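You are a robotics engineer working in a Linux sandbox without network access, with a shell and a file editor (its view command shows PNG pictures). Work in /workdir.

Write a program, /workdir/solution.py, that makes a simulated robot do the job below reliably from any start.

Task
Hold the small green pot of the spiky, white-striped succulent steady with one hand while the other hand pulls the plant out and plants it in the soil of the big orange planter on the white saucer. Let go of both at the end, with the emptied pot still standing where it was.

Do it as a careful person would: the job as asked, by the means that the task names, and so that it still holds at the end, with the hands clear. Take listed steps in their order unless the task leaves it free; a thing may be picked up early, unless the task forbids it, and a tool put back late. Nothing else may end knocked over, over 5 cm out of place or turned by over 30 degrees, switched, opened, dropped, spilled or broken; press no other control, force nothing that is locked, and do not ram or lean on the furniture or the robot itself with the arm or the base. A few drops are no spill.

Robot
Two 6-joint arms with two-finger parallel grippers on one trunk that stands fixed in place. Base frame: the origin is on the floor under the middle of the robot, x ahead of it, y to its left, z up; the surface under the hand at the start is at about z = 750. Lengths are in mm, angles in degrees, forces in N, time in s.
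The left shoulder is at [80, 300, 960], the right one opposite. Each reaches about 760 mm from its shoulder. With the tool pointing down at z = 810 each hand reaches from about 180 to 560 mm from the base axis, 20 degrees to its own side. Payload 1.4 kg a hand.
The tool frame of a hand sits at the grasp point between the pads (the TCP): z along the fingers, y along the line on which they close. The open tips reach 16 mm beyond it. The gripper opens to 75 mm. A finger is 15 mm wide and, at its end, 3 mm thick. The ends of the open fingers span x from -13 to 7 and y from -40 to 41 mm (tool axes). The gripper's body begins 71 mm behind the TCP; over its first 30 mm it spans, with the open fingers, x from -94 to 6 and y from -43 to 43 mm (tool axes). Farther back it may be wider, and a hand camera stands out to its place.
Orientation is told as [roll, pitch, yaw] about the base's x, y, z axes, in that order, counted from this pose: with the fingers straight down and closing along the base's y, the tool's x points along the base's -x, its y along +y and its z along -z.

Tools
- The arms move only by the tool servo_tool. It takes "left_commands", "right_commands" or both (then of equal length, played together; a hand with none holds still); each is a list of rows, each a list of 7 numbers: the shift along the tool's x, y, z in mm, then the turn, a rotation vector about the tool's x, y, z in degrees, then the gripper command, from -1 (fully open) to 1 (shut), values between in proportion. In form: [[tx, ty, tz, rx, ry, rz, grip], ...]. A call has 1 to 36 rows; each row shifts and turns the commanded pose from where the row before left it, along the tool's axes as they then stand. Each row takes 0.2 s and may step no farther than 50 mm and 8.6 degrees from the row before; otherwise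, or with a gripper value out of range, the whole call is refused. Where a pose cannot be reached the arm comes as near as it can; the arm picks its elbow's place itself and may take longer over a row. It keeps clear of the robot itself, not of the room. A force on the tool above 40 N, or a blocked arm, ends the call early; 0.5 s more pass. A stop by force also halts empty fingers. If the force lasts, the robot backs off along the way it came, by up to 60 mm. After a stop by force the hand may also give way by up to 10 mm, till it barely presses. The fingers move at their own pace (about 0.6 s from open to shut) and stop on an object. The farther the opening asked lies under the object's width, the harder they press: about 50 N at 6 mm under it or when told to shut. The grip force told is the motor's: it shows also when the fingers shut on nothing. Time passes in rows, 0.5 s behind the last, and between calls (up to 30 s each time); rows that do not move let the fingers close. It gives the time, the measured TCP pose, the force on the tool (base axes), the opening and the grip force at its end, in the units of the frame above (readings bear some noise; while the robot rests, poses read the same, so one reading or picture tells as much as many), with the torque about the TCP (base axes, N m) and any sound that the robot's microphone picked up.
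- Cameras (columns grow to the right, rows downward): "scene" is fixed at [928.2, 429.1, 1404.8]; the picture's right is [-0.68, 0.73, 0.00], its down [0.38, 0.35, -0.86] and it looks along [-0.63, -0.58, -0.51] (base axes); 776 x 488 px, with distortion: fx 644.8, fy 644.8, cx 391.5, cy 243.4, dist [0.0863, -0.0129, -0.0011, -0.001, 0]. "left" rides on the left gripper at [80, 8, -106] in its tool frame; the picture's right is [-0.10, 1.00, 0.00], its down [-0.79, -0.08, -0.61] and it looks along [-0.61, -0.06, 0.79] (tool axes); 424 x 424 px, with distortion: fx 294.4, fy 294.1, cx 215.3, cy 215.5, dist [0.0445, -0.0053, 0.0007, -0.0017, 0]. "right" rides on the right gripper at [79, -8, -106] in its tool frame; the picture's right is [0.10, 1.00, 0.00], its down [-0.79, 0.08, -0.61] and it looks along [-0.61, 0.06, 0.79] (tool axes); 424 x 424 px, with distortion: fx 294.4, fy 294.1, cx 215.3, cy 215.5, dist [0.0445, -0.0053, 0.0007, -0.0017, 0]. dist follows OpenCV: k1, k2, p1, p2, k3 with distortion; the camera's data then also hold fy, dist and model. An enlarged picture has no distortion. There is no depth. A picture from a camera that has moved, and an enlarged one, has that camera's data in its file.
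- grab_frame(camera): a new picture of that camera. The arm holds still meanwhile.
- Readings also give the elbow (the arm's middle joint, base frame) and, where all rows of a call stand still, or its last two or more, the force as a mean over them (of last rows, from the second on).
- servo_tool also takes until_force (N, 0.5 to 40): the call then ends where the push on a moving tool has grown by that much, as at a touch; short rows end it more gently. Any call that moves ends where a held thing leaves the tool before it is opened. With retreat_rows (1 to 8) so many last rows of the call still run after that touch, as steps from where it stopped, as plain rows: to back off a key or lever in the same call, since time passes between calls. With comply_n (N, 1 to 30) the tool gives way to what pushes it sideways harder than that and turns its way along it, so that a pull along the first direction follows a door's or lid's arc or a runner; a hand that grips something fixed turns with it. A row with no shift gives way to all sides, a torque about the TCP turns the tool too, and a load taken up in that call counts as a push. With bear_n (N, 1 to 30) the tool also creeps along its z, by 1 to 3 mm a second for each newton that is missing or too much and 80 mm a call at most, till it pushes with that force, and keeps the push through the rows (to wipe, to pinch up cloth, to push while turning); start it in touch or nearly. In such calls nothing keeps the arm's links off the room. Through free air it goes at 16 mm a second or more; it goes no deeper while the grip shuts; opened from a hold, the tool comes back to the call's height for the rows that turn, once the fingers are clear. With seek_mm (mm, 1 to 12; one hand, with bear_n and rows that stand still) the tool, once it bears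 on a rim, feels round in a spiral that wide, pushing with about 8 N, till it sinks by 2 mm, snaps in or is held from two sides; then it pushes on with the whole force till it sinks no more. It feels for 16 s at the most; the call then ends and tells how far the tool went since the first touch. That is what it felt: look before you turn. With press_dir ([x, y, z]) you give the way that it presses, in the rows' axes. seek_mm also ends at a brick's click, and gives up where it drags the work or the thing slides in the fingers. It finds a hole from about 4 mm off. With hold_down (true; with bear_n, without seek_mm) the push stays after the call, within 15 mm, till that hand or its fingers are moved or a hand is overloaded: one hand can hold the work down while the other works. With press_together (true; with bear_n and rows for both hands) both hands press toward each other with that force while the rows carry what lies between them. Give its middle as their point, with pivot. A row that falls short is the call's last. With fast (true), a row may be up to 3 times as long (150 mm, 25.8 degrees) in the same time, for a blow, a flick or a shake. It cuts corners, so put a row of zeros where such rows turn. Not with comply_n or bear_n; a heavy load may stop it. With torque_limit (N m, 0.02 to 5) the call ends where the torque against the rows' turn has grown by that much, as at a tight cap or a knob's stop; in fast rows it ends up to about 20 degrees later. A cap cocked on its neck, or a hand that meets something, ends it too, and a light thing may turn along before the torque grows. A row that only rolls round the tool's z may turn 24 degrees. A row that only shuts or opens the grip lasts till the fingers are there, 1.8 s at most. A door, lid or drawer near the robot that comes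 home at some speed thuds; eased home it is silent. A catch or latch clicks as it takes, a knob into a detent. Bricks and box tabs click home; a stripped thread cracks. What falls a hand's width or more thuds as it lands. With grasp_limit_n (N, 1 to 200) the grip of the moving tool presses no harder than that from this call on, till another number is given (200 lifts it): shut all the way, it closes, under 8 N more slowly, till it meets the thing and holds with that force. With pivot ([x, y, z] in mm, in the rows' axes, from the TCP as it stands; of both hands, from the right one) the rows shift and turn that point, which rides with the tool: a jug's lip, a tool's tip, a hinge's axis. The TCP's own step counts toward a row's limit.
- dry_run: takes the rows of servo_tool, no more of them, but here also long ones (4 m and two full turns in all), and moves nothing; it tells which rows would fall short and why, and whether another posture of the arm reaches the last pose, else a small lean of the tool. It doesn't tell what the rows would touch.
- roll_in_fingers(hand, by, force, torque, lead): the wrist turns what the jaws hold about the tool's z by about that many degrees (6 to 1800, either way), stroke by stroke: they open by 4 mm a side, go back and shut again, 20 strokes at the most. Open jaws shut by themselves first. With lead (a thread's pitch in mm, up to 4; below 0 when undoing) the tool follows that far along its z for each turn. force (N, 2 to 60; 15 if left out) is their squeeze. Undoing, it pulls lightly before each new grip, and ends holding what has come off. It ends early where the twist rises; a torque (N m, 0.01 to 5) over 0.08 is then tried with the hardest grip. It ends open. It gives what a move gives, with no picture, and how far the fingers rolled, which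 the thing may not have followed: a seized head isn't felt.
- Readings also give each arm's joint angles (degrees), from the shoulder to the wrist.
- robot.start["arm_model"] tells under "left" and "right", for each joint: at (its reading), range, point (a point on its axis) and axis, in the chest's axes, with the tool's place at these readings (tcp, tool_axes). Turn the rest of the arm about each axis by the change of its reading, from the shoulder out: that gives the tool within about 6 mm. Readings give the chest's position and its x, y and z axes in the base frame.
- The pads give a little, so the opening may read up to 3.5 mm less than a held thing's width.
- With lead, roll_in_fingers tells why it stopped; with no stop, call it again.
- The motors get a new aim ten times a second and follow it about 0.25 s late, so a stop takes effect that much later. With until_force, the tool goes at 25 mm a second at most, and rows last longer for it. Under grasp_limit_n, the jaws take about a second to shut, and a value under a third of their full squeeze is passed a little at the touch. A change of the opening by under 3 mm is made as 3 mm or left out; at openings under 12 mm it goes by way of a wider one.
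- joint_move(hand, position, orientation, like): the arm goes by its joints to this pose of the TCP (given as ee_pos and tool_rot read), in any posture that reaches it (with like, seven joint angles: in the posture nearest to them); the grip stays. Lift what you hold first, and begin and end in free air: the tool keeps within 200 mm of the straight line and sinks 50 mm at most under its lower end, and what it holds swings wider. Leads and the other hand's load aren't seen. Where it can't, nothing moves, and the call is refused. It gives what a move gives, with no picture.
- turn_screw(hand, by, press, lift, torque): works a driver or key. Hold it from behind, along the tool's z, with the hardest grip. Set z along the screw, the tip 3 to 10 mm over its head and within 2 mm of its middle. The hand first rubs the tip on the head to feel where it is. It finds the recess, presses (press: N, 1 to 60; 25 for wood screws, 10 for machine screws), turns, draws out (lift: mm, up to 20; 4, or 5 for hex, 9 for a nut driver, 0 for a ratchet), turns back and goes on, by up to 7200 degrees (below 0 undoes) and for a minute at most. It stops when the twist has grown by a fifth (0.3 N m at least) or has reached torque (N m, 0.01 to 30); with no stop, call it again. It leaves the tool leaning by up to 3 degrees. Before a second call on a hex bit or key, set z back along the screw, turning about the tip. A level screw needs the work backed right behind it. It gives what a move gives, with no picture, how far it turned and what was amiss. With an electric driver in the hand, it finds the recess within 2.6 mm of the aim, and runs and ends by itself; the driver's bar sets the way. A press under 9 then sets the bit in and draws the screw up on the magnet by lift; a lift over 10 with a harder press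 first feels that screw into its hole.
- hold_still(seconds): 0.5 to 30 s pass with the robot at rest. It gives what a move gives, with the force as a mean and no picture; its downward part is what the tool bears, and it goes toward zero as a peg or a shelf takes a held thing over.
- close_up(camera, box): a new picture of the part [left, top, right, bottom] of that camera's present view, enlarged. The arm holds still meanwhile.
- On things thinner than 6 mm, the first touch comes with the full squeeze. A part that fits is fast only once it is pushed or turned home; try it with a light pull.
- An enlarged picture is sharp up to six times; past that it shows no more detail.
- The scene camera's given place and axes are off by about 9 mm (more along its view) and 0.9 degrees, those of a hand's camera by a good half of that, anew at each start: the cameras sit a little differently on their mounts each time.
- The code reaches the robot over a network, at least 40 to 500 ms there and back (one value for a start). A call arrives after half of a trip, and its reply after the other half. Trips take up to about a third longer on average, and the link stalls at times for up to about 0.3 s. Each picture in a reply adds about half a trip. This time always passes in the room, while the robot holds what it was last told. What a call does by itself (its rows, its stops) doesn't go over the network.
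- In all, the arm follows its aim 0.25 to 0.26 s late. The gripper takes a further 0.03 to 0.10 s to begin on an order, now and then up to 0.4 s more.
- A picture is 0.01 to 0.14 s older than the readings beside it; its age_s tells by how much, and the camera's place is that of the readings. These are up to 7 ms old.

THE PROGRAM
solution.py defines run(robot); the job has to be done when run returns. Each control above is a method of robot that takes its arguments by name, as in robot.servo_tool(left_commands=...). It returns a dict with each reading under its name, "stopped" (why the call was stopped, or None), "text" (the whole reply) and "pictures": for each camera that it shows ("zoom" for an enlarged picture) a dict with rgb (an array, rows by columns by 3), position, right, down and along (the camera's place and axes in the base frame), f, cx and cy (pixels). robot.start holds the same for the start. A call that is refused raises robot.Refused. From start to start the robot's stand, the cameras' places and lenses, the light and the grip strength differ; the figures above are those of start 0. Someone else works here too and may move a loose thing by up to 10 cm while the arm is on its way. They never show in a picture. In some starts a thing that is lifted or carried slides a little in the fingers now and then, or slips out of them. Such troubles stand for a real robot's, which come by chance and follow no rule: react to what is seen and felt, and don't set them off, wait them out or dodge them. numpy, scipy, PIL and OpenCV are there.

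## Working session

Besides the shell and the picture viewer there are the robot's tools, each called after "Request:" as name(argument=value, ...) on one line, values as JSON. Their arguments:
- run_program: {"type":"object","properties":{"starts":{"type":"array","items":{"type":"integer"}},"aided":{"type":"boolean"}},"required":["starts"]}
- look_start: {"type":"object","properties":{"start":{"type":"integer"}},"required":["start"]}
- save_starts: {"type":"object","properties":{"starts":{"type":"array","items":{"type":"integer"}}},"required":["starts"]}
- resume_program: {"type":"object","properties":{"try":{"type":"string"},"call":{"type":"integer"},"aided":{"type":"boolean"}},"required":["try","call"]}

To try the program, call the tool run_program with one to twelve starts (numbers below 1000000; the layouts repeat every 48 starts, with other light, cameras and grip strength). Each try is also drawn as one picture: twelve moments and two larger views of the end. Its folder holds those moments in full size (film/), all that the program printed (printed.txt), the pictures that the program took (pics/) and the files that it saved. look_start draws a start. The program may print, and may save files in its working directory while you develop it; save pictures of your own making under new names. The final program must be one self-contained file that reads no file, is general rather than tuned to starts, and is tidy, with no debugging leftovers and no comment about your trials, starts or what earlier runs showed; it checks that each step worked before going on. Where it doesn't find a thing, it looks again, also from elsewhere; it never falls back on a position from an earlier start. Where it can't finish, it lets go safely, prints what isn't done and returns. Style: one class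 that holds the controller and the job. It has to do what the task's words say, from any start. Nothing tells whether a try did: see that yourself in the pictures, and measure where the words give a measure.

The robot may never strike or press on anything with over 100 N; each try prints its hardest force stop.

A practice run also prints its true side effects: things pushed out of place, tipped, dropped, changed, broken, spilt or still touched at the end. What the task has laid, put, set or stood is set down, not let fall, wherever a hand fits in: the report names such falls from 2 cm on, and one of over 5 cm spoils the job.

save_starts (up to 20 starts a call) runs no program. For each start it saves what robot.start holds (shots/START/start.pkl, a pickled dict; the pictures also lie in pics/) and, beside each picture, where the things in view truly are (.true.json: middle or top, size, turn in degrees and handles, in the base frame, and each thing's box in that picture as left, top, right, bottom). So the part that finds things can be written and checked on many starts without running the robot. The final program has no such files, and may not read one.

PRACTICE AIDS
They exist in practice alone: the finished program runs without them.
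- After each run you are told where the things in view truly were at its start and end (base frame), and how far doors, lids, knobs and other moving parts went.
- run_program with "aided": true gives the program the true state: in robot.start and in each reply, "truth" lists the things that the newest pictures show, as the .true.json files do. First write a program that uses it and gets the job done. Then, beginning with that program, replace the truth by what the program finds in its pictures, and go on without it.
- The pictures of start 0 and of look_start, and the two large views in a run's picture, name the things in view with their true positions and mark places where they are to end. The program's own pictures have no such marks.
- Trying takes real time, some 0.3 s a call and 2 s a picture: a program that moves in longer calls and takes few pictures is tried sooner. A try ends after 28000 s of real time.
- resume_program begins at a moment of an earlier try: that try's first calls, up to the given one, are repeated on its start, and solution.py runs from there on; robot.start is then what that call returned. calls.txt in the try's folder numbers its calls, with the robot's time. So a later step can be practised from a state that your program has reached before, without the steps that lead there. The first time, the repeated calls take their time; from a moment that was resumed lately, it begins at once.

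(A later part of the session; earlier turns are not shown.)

View /workdir/dev/a.png

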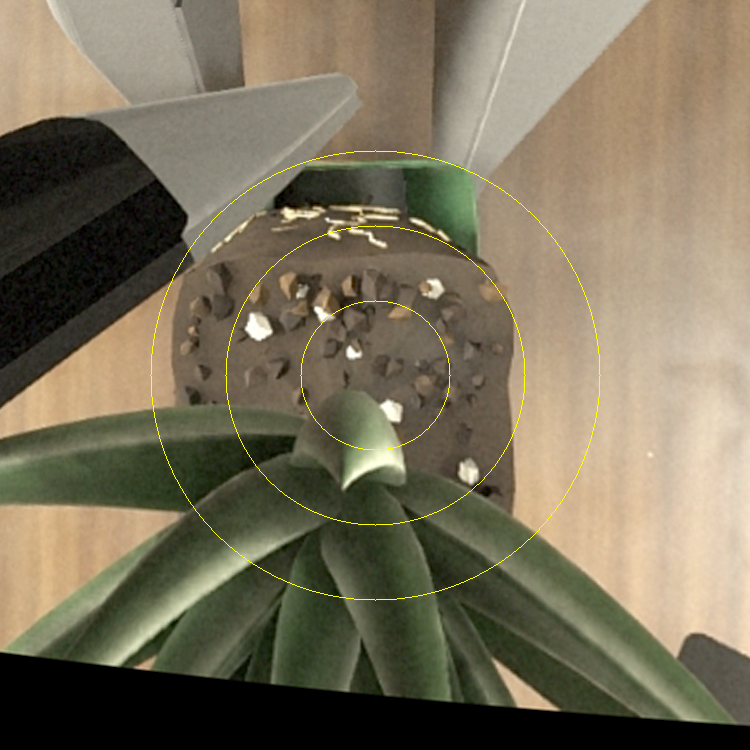

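```bash
cd /workdir; cat dev/job.py; cat dev/wrap.py; ls runs | tail -30
```

```text
"""Repots the striped succulent: the left hand steadies its pot, the right one plants it in the orange planter.

Lengths are in mm and angles in degrees. The arms' readings are off by more than the job allows, so each hand
measures what it is about to touch with its own camera, in the posture in which it will touch it.
"""
from types import SimpleNamespace

import cv2
import numpy as np
from scipy.ndimage import map_coordinates
from scipy.optimize import least_squares
from scipy.signal import find_peaks
from scipy.spatial import ConvexHull
from scipy.spatial.transform import Rotation

UP = np.array([0.0, 0.0, 1.0])
FLAT = np.array([1.0, 1.0, 0.0])
FINGERS_DOWN = np.diag([-1.0, 1.0, -1.0])
HANDS = ("left", "right")
OPEN = 75.0
TABLE_Z = 750.0
TRAVEL_Z = 1050.0

# The hand on the pot lies camera-up, which keeps its fingers and body under the other hand.
HOLD_PITCH, HOLD_HEIGHT, HOLD_BACK, HOLD_FORCE = 44.0, 39.0, 20.0, 15.0
# The hand on the plant takes the rosette where it is widest. Heights count from the pot's foot.
GRIP_PITCH, GRIP_HEIGHT, GRIP_PAST, GRIP_FORCE = 25.0, 88.0, 5.0, 25.0
ROOT_FOOT, ROOT_TOP = 3.0, 51.0
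SOIL_UNDER_RIM = 35.0
TWIST = 15.0


class Trouble(Exception):
    pass


def turn(degrees):
    return Rotation.from_rotvec(degrees, degrees=True).as_matrix()


def turn_of(matrix):
    return Rotation.from_matrix(matrix).as_rotvec(degrees=True)


def norm(v):
    return np.linalg.norm(v)


def unit(v):
    return v / norm(v)


def wrap(angle, period=360):
    return (angle + period / 2) % period - period / 2


def ahead(heading):
    return turn(heading * UP)[:, 0]


def heading_of(v):
    return np.degrees(np.arctan2(v[1], v[0]))


def at_height(point, z):
    return np.array([point[0], point[1], z])


def aim(heading, pitch):
    """Tool axes that point along a heading, pitched below the horizontal, with the camera underneath."""
    return turn(heading * UP) @ turn([0, pitch - 90, 0]) @ FINGERS_DOWN


def lean_of(axes):
    """The shortest turn from the vertical to the z of these axes."""
    pivot = np.cross(UP, axes[:, 2])
    return turn(pivot / max(norm(pivot), 1e-9) * np.degrees(np.arctan2(norm(pivot), axes[2, 2])))


def arm_of(start, hand):
    model, chest = start["arm_model"][hand], np.array(start["chest position"])
    used = [i for i, axis in enumerate(model["axis"]) if np.any(axis)]
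    rest, limits, points, pivots = (np.array(model[key])[used] for key in ("at", "range", "point", "axis"))
    return SimpleNamespace(rest=rest, limits=limits, points=points + chest, pivots=pivots,
                           tcp=np.array(model["tcp"]) + chest, tool=np.array(model["tool_axes"]).T)


def reaches(arm, at, axes, spare=4.0):
    """Whether the arm gets to a pose with some angle to spare in every joint and its elbow still bent."""
    def miss(angles):
        p, r = arm.tcp, arm.tool
        for point, matrix in zip(arm.points[::-1], turn(arm.pivots * (angles - arm.rest)[:, None])[::-1]):
            p, r = point + matrix @ (p - point), matrix @ r
        return np.r_[p - at, 3 * turn_of(r @ axes.T)]

    low, high = arm.limits[:, 0] + spare, arm.limits[:, 1] - spare
    low[2] = 15 + 4 * spare
    return norm(least_squares(miss, arm.rest, bounds=(low, high), max_nfev=40).fun) < 1


def view_of(picture, shift=0.0):
    f = picture["f"]
    axes = np.array([picture[key] for key in ("right", "down", "along")]).T
    return SimpleNamespace(
        rgb=cv2.GaussianBlur(picture["rgb"].astype(np.float32), (0, 0), 0.8),
        size=np.array(picture["rgb"].shape[1::-1]),
        eye=np.array(picture["position"], float) + shift,
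        axes=Rotation.from_matrix(axes).as_matrix(),
        lens=np.array([[f, 0, picture["cx"]], [0, picture.get("fy", f), picture["cy"]], [0, 0, 1]]),
        dist=np.array(picture.get("dist", np.zeros(5)), float))


def project(view, points):
    q = (points - view.eye) @ view.axes
    depth = np.maximum(q[..., 2], 1.0)
    x, y = q[..., 0] / depth, q[..., 1] / depth
    k1, k2, p1, p2, k3 = view.dist
    r2 = np.minimum(x * x + y * y, 4.0)
    gain = 1 + r2 * (k1 + r2 * (k2 + r2 * k3))
    bent = np.stack([x * gain + 2 * p1 * x * y + p2 * (r2 + 2 * x * x),
                     y * gain + 2 * p2 * x * y + p1 * (r2 + 2 * y * y)], -1)
    return bent * view.lens.diagonal()[:2] + view.lens[:2, 2]


def ray(view, uv):
    x, y = cv2.undistortPoints(np.array(uv, float).reshape(1, 1, 2), view.lens, view.dist).ravel()
    return unit(view.axes @ [x, y, 1])


def pixels_per_mm(view, point):
    return view.lens[0, 0] / max((point - view.eye) @ view.axes[:, 2], 30.0)


def shows(view, point):
    uv = project(view, point)
    return np.all((uv > 0) & (uv < view.size))


def box_round(view, point, half):
    k = min(half * pixels_per_mm(view, point), view.size.min() / 2)
    middle = np.clip(project(view, point), k, view.size - k)
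    return [int(v) for v in (*(middle - k), *(middle + k))]


def sample(image, uv):
    if image.ndim == 3:
        return np.stack([sample(image[..., c], uv) for c in range(image.shape[2])], -1)
    return map_coordinates(image, [uv[..., 1], uv[..., 0]], order=1, cval=np.nan)


def green(view):
    r, g, b = np.log(np.moveaxis(view.rgb, 2, 0) + 6)
    return np.clip((g - 0.58 * r - 0.42 * b - 0.03) / 0.17, 0, 1)


def orange(view):
    r, g, _ = np.moveaxis(view.rgb, 2, 0)
    return np.clip(((r - g) / (r + g + 12) - 0.2) / 0.15, 0, 1)


def ring(half, radius, z, n):
    """A square with rounded corners, which is a circle where the radius is half its width."""
    angle = np.radians(90 * (np.arange(4)[:, None] + (np.arange(n) + 0.5) / n)).ravel()
    corner = np.repeat([[1, 1], [-1, 1], [-1, -1], [1, -1]], n, axis=0) * (half - radius)
    return np.c_[corner + radius * np.c_[np.cos(angle), np.sin(angle)], np.full(4 * n, z)]


def vessel(name, top, foot, height, rounding, lip, colour, z):
    n = 4 if rounding < 1 else 9
    corners = np.vstack([ring(top, rounding * top, height, n), ring(foot, rounding * foot, 0, n)])
    return SimpleNamespace(name=name, corners=corners, top=top, height=height, lip=lip, colour=colour, z=z,
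                           grain=height / 40, yaws=(0, 30, -30) if rounding < 1 else (0,))


POT = vessel("the small green pot", 25.3, 20.5, 58.0, 0.26, 0.0, green, TABLE_Z)
PLANTER = vessel("the orange planter", 77.5, 48.0, 121.0, 1.0, 3.0, orange, TABLE_Z + 4)


def outline(view, shape, foot, axes):
    """Points of the vessel where its colour ends in the picture, and the picture's outward directions there."""
    corners, n = shape.corners, len(shape.corners) // 2
    uv = project(view, foot + corners @ axes.T)
    eye = axes.T @ (view.eye - foot)
    hull = ConvexHull(uv, qhull_options="QJ").vertices
    edges = {frozenset(edge): (*edge, uv.mean(0), 0.0) for edge in zip(hull, np.roll(hull, -1))}
    for i in range(n):
        j, sight = (i + 1) % n, unit(eye - corners[i])
        facing = unit(np.cross(corners[j] - corners[i], corners[i] - corners[i + n])) @ sight
        if facing > 0.2:
            edges.setdefault(frozenset((i, j)), (i, j, uv[i + n], shape.lip))
        elif sight[2] < 0.1 * shape.top / shape.grain / 10:
            edges.pop(frozenset((i, j)), None)
    points, normals = [], []
    for a, b, inside, inset in edges.values():
        normal = unit((uv[b] - uv[a])[::-1] * [1, -1])
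        count = max(1, round(norm(corners[b] - corners[a]) / shape.grain))
        along = corners[a] + np.outer((np.arange(count) + 0.5) / count, corners[b] - corners[a])
        points.append(along * (1 - FLAT * inset / shape.top))
        normals.append(np.tile(normal * np.sign(normal @ (uv[a] - inside)), (count, 1)))
    return np.vstack(points), np.vstack(normals)


def search(view, colour, shape, foot, axes, reach, depths):
    """Slides the outline over the picture round a guess. Gives the best contrast and the foot that has it."""
    half = axes[:, 2] * shape.height / 2
    sight = foot + half - view.eye
    best = (-np.inf, foot)
    for depth in depths:
        middle = view.eye + sight + unit(sight) * depth
        k, centre = pixels_per_mm(view, middle), project(view, middle)
        points, normals = outline(view, shape, middle - half, axes)
        uv = project(view, middle - half + points @ axes.T) - centre
        r, slide = int(np.abs(uv).max() + 3 * shape.grain * k) + 2, int(reach * k)
        if r > 2 * view.size.max():
            continue
        stencil = np.zeros((2 * r + 1, 2 * r + 1), np.float32)
        for out in (-2.1, -1.4, -0.7, 0.7, 1.4, 2.1):
            at = np.round(uv + out * shape.grain * k * normals + r).astype(int)
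            np.add.at(stencil, (at[:, 1], at[:, 0]), -np.sign(out) / (3 * len(uv)))
        patch = cv2.getRectSubPix(colour, (2 * (r + slide) + 1,) * 2, tuple(map(float, centre)))
        _, score, _, corner = cv2.minMaxLoc(cv2.matchTemplate(patch, stencil, cv2.TM_CCORR))
        if score > best[0]:
            best = (score, view.eye + ray(view, centre + corner - slide) * (norm(sight) + depth) - half)
    return best


def fit(view, shape, foot, axes, give):
    """Draws the outline onto the picture's edges. Gives the share of it that matches, and the pose.

    give tells by how many degrees the vessel may be expected to turn from the given axes, about x, y and z.
    """
    colour, usual = shape.colour(view), axes
    for span in (3.5, 3, 2, 1.5, 1, 1):
        points, normals = outline(view, shape, foot, axes)
        uv = project(view, foot + points @ axes.T)
        k = pixels_per_mm(view, foot + UP * shape.height / 2) * shape.grain
        wide = max(3, round(1.5 * k))
        steps = np.arange(-int(2 * span * k) - wide - 1, int(2 * span * k) + wide + 2) / 2
        track = uv[:, None] + steps[:, None] * normals[:, None]
        tint, rgb = sample(colour, track), np.nan_to_num(sample(view.rgb, track))
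        total = np.cumsum(np.pad(np.nan_to_num(tint), ((0, 0), (1, 0))), 1)
        i = np.arange(wide, len(steps) - wide)
        drop = (total[:, i] - total[:, i - wide] - total[:, i + wide + 1] + total[:, i + 1]) / wide
        sharp = np.linalg.norm(rgb[:, i + 2] - rgb[:, i - 2], axis=2)
        j = (drop * np.sqrt(sharp) * (1 - 0.3 * (steps[i] / (span * k)) ** 2)).argmax(1)
        strength = drop[np.arange(len(j)), j]
        visible = np.isfinite(tint).all(1)
        good = visible & (strength > 0.15) & (j > 0) & (j < len(i) - 1)
        if good.sum() < 20:
            return 0.0, foot, axes
        edge = uv + steps[i][j][:, None] * normals

        def moved(x):
            turned = turn(x[3:]) @ axes
            return foot + x[:3] + (axes - turned)[:, 2] * shape.height / 2, turned

        def misses(at, turned):
            return ((project(view, at + points @ turned.T) - edge) * normals).sum(1) / k

        def cost(x):
            at, turned = moved(x)
            e = misses(at, turned)[good] / (0.25 * span)
            return np.r_[np.sign(e) * np.sqrt(np.log1p(e * e) * strength[good]), turn_of(turned @ usual.T) / give]

        foot, axes = moved(least_squares(cost, np.zeros(6), method="lm", max_nfev=100).x)
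    matched = good & (np.abs(misses(foot, axes)) < max(0.45, 0.8 / k))
    return matched.sum() / max(visible.sum(), 0.6 * len(visible)), foot, axes


def on_table(view, shape, foot):
    """The place on the table where the vessel is seen in the same direction."""
    sight = foot + UP * shape.height / 2 - view.eye
    return foot + sight * (shape.z - foot[2]) / sight[2]


def scan(view, shape):
    """The likeliest places of the vessel on the table, best first."""
    colour, found = shape.colour(view), []
    for x in range(350, 751, 100):
        for y in range(-400, 401, 100):
            tile = np.array([x, y, shape.z])
            if shows(view, tile + UP * shape.height / 2):
                for yaw in shape.yaws:
                    score, foot = search(view, colour, shape, tile, turn(yaw * UP), 60, (0,))
                    found.append((score, on_table(view, shape, foot), yaw))
    places = []
    for score, foot, yaw in sorted(found, key=lambda f: -f[0]):
        if all(norm(np.cross(unit(foot - view.eye), other - foot)) > shape.top for other, _ in places):
            places.append((foot, yaw))
    return places[:4]


class Repotter:
    def __init__(self, robot):
        self.robot = robot
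        self.now = dict(robot.start)
        self.arm = {hand: arm_of(robot.start, hand) for hand in HANDS}
        self.command = {hand: self.pose(hand) for hand in HANDS}
        self.opening = {hand: OPEN for hand in HANDS}
        self.mount = {hand: np.zeros(3) for hand in HANDS}
        self.lean = {hand: np.eye(3) for hand in HANDS}

    # Moving

    def pose(self, hand):
        tilt = Rotation.from_euler("xyz", self.now[hand + "_tool_rot"], degrees=True).as_matrix()
        return np.array(self.now[hand + "_ee_pos"]), tilt @ FINGERS_DOWN

    def width(self, hand):
        return self.now[hand + "_gripper_width"]

    def bearing(self, hand, point):
        return heading_of(point - self.arm[hand].points[0])

    def play(self, hand, steps, **options):
        rows = [[*map(float, step), float(1 - 2 * self.opening[hand] / OPEN)] for step in steps]
        for i in range(0, len(rows), 36):
            self.now.update(self.robot.servo_tool(**{hand + "_commands": rows[i:i + 36]}, **options))
            if self.now["stopped"]:
                self.command = {h: self.pose(h) for h in HANDS}
                raise Trouble(f"the {hand} hand {self.now['stopped']}")

    def follow(self, hand, poses, pace=25.0):
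        """Leads the commanded pose through these poses on straight lines."""
        at, axes = self.command[hand]
        steps = []
        for goal, goal_axes in poses:
            if not reaches(self.arm[hand], goal, goal_axes, spare=0.5):
                raise Trouble(f"the {hand} hand can't reach {np.round(goal)}")
            swing = turn_of(axes.T @ goal_axes)
            count = int(max(norm(goal - at) / pace, norm(swing) / 6)) + 1
            for _ in range(count):
                steps.append(np.r_[axes.T @ (goal - at), swing] / count)
                axes = axes @ turn(swing / count)
            at = goal
        self.command[hand] = (at, axes)
        self.play(hand, steps)

    def corrected(self, hand, at, axes):
        """The command that makes up for most of what the soft arm still misses of a pose."""
        p, r = self.pose(hand)
        return self.command[hand][0] + 0.75 * (at - p), turn(0.75 * turn_of(axes @ r.T)) @ self.command[hand][1]

    def go(self, hand, at, upright_axes, within=3.0, pace=20.0):
        """Brings the hand to a pose in free air and corrects it till the readings agree."""
        axes = self.lean[hand] @ upright_axes
        self.follow(hand, [(at, axes)], pace)
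        for _ in range(6):
            p, r = self.pose(hand)
            if norm(at - p) < within and norm(turn_of(axes @ r.T)) < 1.2:
                return
            better = self.corrected(hand, at, axes)
            if norm(better[0] - at) > 22:
< truncated lines 355-389 >
...es.T
        change = np.log(views[0].rgb + 10) - np.log(views[1].rgb + 10)
        change -= np.median(change, axis=(0, 1))
        change = np.linalg.norm(change, axis=2) + 2 * np.abs(change[..., 0] - change[..., 2])
        mask = cv2.morphologyEx(np.uint8(change > 0.2), cv2.MORPH_OPEN, np.ones((3, 3)))
        _, labels, stats, _ = cv2.connectedComponentsWithStats(mask)
        mask = (labels > 0) & (stats[labels, cv2.CC_STAT_AREA] > 1500)
        skyline = np.where(mask.any(0), mask.argmax(0), len(mask))
        seen = []
        for u in find_peaks(-skyline, prominence=25, distance=40)[0]:
            near = np.arange(max(u - 12, 0), min(u + 13, len(skyline)))
            seen.append([np.average(near, weights=np.maximum(skyline[u] + 4 - skyline[near], 0)), skyline[u]])
        if len(seen) != 4:
            return False
        best = least_squares(lambda shift: (project(views[1], tips - axes @ shift) - seen).ravel(), np.zeros(3))
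        if np.abs(best.fun).max() > 3 or norm(best.x) > 20:
            return False
        self.mount[hand] = best.x
        return True

    def spot(self, camera, shape):
        """Looks for a vessel anywhere on the table. Gives its foot and yaw, or None."""
        wide, best, found = self.look(camera), 0.3, None
        for foot, yaw in scan(wide, shape):
            view = self.look(camera, box_round(wide, foot + UP * shape.height / 2, 1.6 * shape.top + 30))
            _, foot = search(view, shape.colour(view), shape, foot, turn(yaw * UP), 12, (-40, 0, 40))
            share, foot, axes = fit(view, shape, foot, turn(yaw * UP), np.array([1, 1, 15]))
            if share > best and abs(foot[2] - shape.z) < 60:
                best, found = share, (on_table(view, shape, foot), wrap(heading_of(axes[:, 0]), 90))
            if best > 0.55:
                break
        return found

    def locate(self, shape, hand):
        found = self.spot("scene", shape)
        if not found:
            raise Trouble(f"{shape.name} wasn't found")
        return found

    def measure(self, hand, shape, foot, yaw, reach, give):
        """Measures a vessel near a guess, in the terms of this hand's readings. Gives its foot and yaw.

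        The vessel stands upright, so its seeming lean is the hand's own, which is kept for later moves.
        """
        tcp, lean = self.pose(hand)[0], self.lean[hand]
        foot, axes = tcp + lean @ (foot - tcp), lean @ turn(yaw * UP)
        view = self.look(hand)
        _, foot = search(view, shape.colour(view), shape, foot, axes, reach, np.linspace(-0.7, 0.7, 5) * reach)
        if shape is POT:
            view = self.look(hand, box_round(view, foot + UP * shape.height / 2, 2.4 * shape.top))
        share, foot, axes = fit(view, shape, foot, axes, np.array([give, give, 10]))
        lean = lean_of(axes)
        if share < 0.35 or norm(turn_of(lean)) > 14:
            raise Trouble(f"the {hand} hand doesn't see {shape.name}")
        self.lean[hand] = lean
        return tcp + lean.T @ (foot - tcp), heading_of(lean.T @ axes[:, 0])

    def rim_height(self, centre):
        """The height of the planter's rim as the right camera sees it from just below, else None."""
        view, tcp, lean = self.look("right"), self.pose("right")[0], self.lean["right"]
        _, labels, stats, _ = cv2.connectedComponentsWithStats(np.uint8(orange(view) > 0.3))
        if len(stats) < 2:
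            return None
        wall = labels == 1 + stats[1:, cv2.CC_STAT_AREA].argmax()
        eye = tcp + lean.T @ (view.eye - tcp)
        heights = []
        for column in range(130, view.size[0] - 130, 8):
            rows = np.flatnonzero(wall[:, column])
            if len(rows) > 20:
                sight = lean.T @ ray(view, [column, rows[-1]])
                way, inward = unit(sight * FLAT), (centre - eye) * FLAT
                chord = PLANTER.top ** 2 - inward @ inward + (inward @ way) ** 2
                if sight[2] > 0 and chord > 0:
                    heights.append(eye[2] + (inward @ way - np.sqrt(chord)) * sight[2] / norm(sight * FLAT))
        return np.median(heights) if len(heights) > 10 else None

    # The job

    def survey_planter(self):
        """Finds the planter, a free place in its soil and a heading that keeps the hand off what grows there."""
        foot, _ = self.locate(PLANTER, "right")
        heading = self.bearing("right", foot) + 20
        over = at_height(foot - 90 * ahead(heading), 1000)
        pitch = self.choose("right", range(70, 44, -5), lambda p: [(over, aim(heading, p))])
        self.follow("right", [(at_height(self.command["right"][0], 1000), aim(0, 70))])
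        self.go("right", over, aim(heading, pitch), 8)
        foot, _ = self.measure("right", PLANTER, foot, 0, 50, 3)

        view, tcp = self.look("right"), self.pose("right")[0]
        grid = np.mgrid[-84:85:6, -84:85:6, 10:41:10].reshape(3, -1).T
        grid = grid[np.hypot(grid[:, 0], grid[:, 1]) < 85]
        points = tcp + (foot + UP * PLANTER.height + grid - tcp) @ self.lean["right"].T
        leaves = grid[sample(green(view), project(view, points)) > 0.6]
        taken = heading_of(leaves.mean(0)) if len(leaves) > 40 else None
        offset = np.zeros(3) if taken is None else -16 * ahead(taken)
        bearing = self.bearing("right", foot)
        headings = sorted(np.arange(-60, 61, 5) + bearing, key=lambda h: abs(h - bearing) / 100
                          + (0 if taken is None else max(abs(wrap(h - taken)) - 70, 0)))
        heading = self.choose("right", headings, lambda h: [
            (at_height(foot + offset, z), aim(h + twist, GRIP_PITCH))
            for z, twist in ((TRAVEL_Z, 0), (870, TWIST), (870, -TWIST))])

        beside = foot - 80 * ahead(heading) + UP * (PLANTER.height + 78)
        self.go("right", beside + 40 * UP, aim(heading, GRIP_PITCH), 8)
        self.go("right", beside, aim(heading, GRIP_PITCH))
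        foot, _ = self.measure("right", PLANTER, foot, 0, 25, 3)
        self.bed = SimpleNamespace(foot=foot, offset=offset, heading=heading, lean=self.lean["right"])
        self.follow("right", [(at_height(beside - 40 * ahead(heading), TRAVEL_Z), aim(heading, 40))])

    def hold_pot(self):
        foot, yaw = self.locate(POT, "left")

        def pose(heading, back, up):
            return (foot + (HOLD_HEIGHT + up) * UP - (HOLD_BACK + back) * ahead(heading),
                    aim(heading + 180, 180 - HOLD_PITCH))

        self.follow("left", [(np.array([430, 300, 930.0]), aim(80, 100))])
        for back, up, reach, give in ((80, 55, 45, 3), (55, 15, 15, 2), (0, 0, 0, 0)):
            headings = sorted(np.arange(-120, -59, 2), key=lambda h: abs(wrap(h - yaw, 90)) + abs(h + 90) / 10)
            heading = self.choose("left", headings, lambda h: [pose(h, back, up), pose(h, 0, 0)])
            self.go("left", *pose(heading, back, up), within=3 if reach else 1, pace=20 if reach else 10)
            if reach:
                foot, yaw = self.measure("left", POT, foot, yaw, reach, give)
        if not 40 < self.jaws("left", 0, HOLD_FORCE) < 56:
            raise Trouble("the left hand didn't get hold of the pot")
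        self.pot = SimpleNamespace(foot=at_height(foot, POT.z), yaw=heading + 90, heading=heading)

    def grip_plant(self):
        foot, yaw, heading = self.pot.foot, self.pot.yaw, 40

        def pose(back, up, pitch):
            return foot + (GRIP_HEIGHT + up) * UP + (GRIP_PAST - back) * ahead(heading), aim(heading, pitch)

        self.follow("right", [(at_height(pose(150, 0, 0)[0], TRAVEL_Z), aim(heading, 35))])
        for back, up, pitch, reach, give in ((100, 55, 40, 45, 3), (70, -6, GRIP_PITCH, 20, 3),
                                             (35, -6, GRIP_PITCH, 8, 1)):
            self.go("right", *pose(back, up, pitch))
            foot, yaw = self.measure("right", POT, foot, yaw, reach, give)
        self.go("right", *pose(30, 0, GRIP_PITCH), within=1.5)
        self.go("right", *pose(0, 0, GRIP_PITCH), within=1.5, pace=8)
        if not 44 < self.jaws("right", 0, GRIP_FORCE) < 68:
            raise Trouble("the right hand didn't get hold of the plant")
        self.held = SimpleNamespace(heading=heading, width=self.width("right"))

    def pull_out(self):
        start, axes = self.pose("right")
        for _ in range(10):
            risen = self.pose("right")[0][2] - start[2]
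            if risen > POT.height + 6:
                return
            self.follow("right", [self.corrected("right", start + (risen + 20) * UP, axes)], 4)
        raise Trouble("the plant doesn't come out")

    def carry(self):
        bed, at, axes = self.bed, *self.command["right"]
        back = -ahead(self.held.heading)
        self.follow("right", [(at + 50 * back + 45 * UP, axes), (at_height(at + 90 * back, TRAVEL_Z), axes)], 12)
        self.lean["right"] = bed.lean
        self.go("right", at_height(bed.foot + bed.offset + GRIP_PAST * ahead(bed.heading), TRAVEL_Z),
                aim(bed.heading, GRIP_PITCH), 8, 12)

    def plant(self):
        bed = self.bed
        place, rim = bed.foot + bed.offset + GRIP_PAST * ahead(bed.heading), bed.foot[2] + PLANTER.height
        upright = aim(bed.heading, GRIP_PITCH)
        self.go("right", at_height(place, rim - SOIL_UNDER_RIM + GRIP_HEIGHT + 20), upright, 2, 10)
        for _ in range(16):
            rim = self.rim_height(bed.foot) or rim
            z = self.pose("right")[0][2]
            missing = z - (rim - SOIL_UNDER_RIM + GRIP_HEIGHT - ROOT_TOP)
            if missing < 2.5:
                return
            at, axes = self.corrected("right", at_height(place, z), self.lean["right"] @ upright)
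            high, low = at[2], max(at[2] - min(missing, 12), z - 25)
            self.follow("right", [(at_height(at, height), turn(twist * UP) @ axes) for height, twist in zip(
                np.linspace(high, low, 5)[[1, 2, 3, 4, 4]], (TWIST, -TWIST, TWIST, -TWIST, 0))])
        raise Trouble("the root ball doesn't go all the way into the soil")

    def release_plant(self):
        self.follow("right", [self.pose("right")], 5)
        self.jaws("right", OPEN)
        at, axes = self.pose("right")
        self.go("right", at + 25 * UP, self.lean["right"].T @ axes, 3, 5)
        self.follow("right", [(at + 90 * UP - 30 * ahead(self.bed.heading), axes),
                              (at_height(at - 90 * ahead(self.bed.heading), TRAVEL_Z), axes)], 15)

    def release_pot(self):
        at, axes = self.command["left"]
        self.follow("left", [(at - 6 * UP, axes), (at, axes)], 3)
        self.jaws("left", OPEN)
        back = -ahead(self.pot.heading)
        self.follow("left", [(at + 45 * back + 30 * UP, axes), (at + 90 * back + 130 * UP, axes)], 12)

    def run(self):
        try:
            for hand in HANDS:
                self.find_fingers(hand)
            self.survey_planter()
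            self.hold_pot()
            self.grip_plant()
            self.pull_out()
            self.carry()
            self.plant()
            self.release_plant()
            self.release_pot()
        except Trouble as trouble:
            print("Not done:", trouble)


def run(robot):
    Repotter(robot).run()
"""dev wrapper: logs the job's steps"""
import pickle, numpy as np, cv2, importlib, traceback, time
import job
np.set_printoptions(precision=1,suppress=True,linewidth=250)
POTN,PLN,PTN,JN,SN='zebra haworthia nursery pot','zebra haworthia','terracotta-coloured planter','jade crassula','white saucer'
S={'n':0,'calls':0,'time':0,'truth':{}}
def fmt(x):
    if isinstance(x,(float,np.floating)): return f'{x:.2f}'
    if isinstance(x,tuple): return '('+' '.join(fmt(y) for y in x)+')'
    if isinstance(x,np.ndarray) and x.shape==(3,3): return 'R'+str(job.turn_of(x))
    if hasattr(x,'corners'): return x.name.split()[-1]
    if hasattr(x,'lens'): return 'view'
    return str(x)
def log(*a):
    with open('log.txt','a') as f: print(f"[{S['time']:.0f} #{S['calls']}]",*map(fmt,a),file=f)
def truth():
    out=[]
    for n,k in ((POTN,'pot'),(PLN,'plant'),(JN,'jade'),(PTN,'planter')):
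        t=S['truth'].get(n)
        if t: out.append(f"{k} {[int(c) for c in t['centre']]} y{t['yaw']:.0f} t{t['tilt']} z{t['foot_top_z'][0]:.0f}")
    return ' | '.join(out)
class Robot:
    def __init__(s,r): s.r=r; s.start=r.start; s.Refused=r.Refused
    def __getattr__(s,k):
        f=getattr(s.r,k)
        def g(**kw):
            S['calls']+=1; r=f(**kw); S['time']=r.get('time',S['time'])
            if r.get('truth'): S['truth'].update({t['name']:t for t in r['truth']})
            if r.get('stopped'): log('STOPPED',r['text'])
            elif k=='servo_tool':
                extra=[l for l in r['text'].splitlines() if l.split(':')[0].strip() not in r and l.strip()]
                if extra: log('TEXT',extra)
            return r
        return g
_fit=job.fit
def fit(view,shape,foot,axes,give):
    r=_fit(view,shape,foot,axes,give); S['n']+=1
    pickle.dump(dict(view={k:(np.float16(v) if k=='rgb' else v) for k,v in vars(view).items()},shape=shape.name,foot=foot,axes=axes,give=give,out=r,truth=dict(S['truth']),now=S.get('now')),open(f"f{S['n']:02d}.pkl",'wb'))
    im=np.uint8(view.rgb[:,:,::-1]).copy()
    p,_=job.outline(view,shape,r[1],r[2])
    for u in job.project(view,r[1]+p@r[2].T): cv2.circle(im,tuple(np.round(np.clip(u,-1e4,1e4)).astype(int)),1,(0,255,255),-1)
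    cv2.putText(im,f'{r[0]:.2f}',(5,40),0,.7,(255,255,255),2); cv2.imwrite(f"m{S['n']:02d}.png",im)
    log('    fit',S['n'],shape,r[0],r[1],r[2]); return r
job.fit=fit
def logged(name,show_truth=False,after=None):
    f=getattr(job.Repotter,name)
    def g(s,*a,**k):
        S['now']={k:v for k,v in s.now.items() if k not in('pictures','text','arm_model','truth')}
        try: r=f(s,*a,**k)
        except Exception as e:
            log(name,'RAISED',repr(e),truth()); raise
        log(name,*[x for x in a if isinstance(x,str) or hasattr(x,'corners')],'->',r,*(after(s,*a) if after else ()),truth() if show_truth else ''); return r
    setattr(job.Repotter,name,g)
have=lambda n:hasattr(job.Repotter,n)
logged('find_fingers',after=lambda s,h:(s.mount[h],))
logged('spot'); logged('measure',after=lambda s,h,*a:('lean',s.lean[h]))
logged('jaws'); logged('rim_height',True,lambda s,*a:('tcp',s.pose('right')[0],'cmd',s.command['right'][0]-s.pose('right')[0],s.width('right')))
for n in ('hold_pot','grip_plant','pull_out','carry','plant','release_plant','release_pot'): logged(n,True,lambda s,*a:(s.width('left'),s.width('right')))
logged('survey_planter',True,lambda s:(s.bed.foot,s.bed.offset,s.bed.heading))
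def run(robot):
    S['truth']={t['name']:t for t in robot.start.get('truth') or []}; log('start',truth())
    job.run(Robot(robot)); log('end',truth())
002_start1
005_start0
006_start0
006_start7
007_start0
007_start1
007_start2
007_start3
007_start4
007_start5
007_start7
007_start9
008_start5
009_start39
010_start11
011_start11
012_start11
013_start11
014_start11
015_start11
016_start0
016_start1
016_start2
016_start3
```

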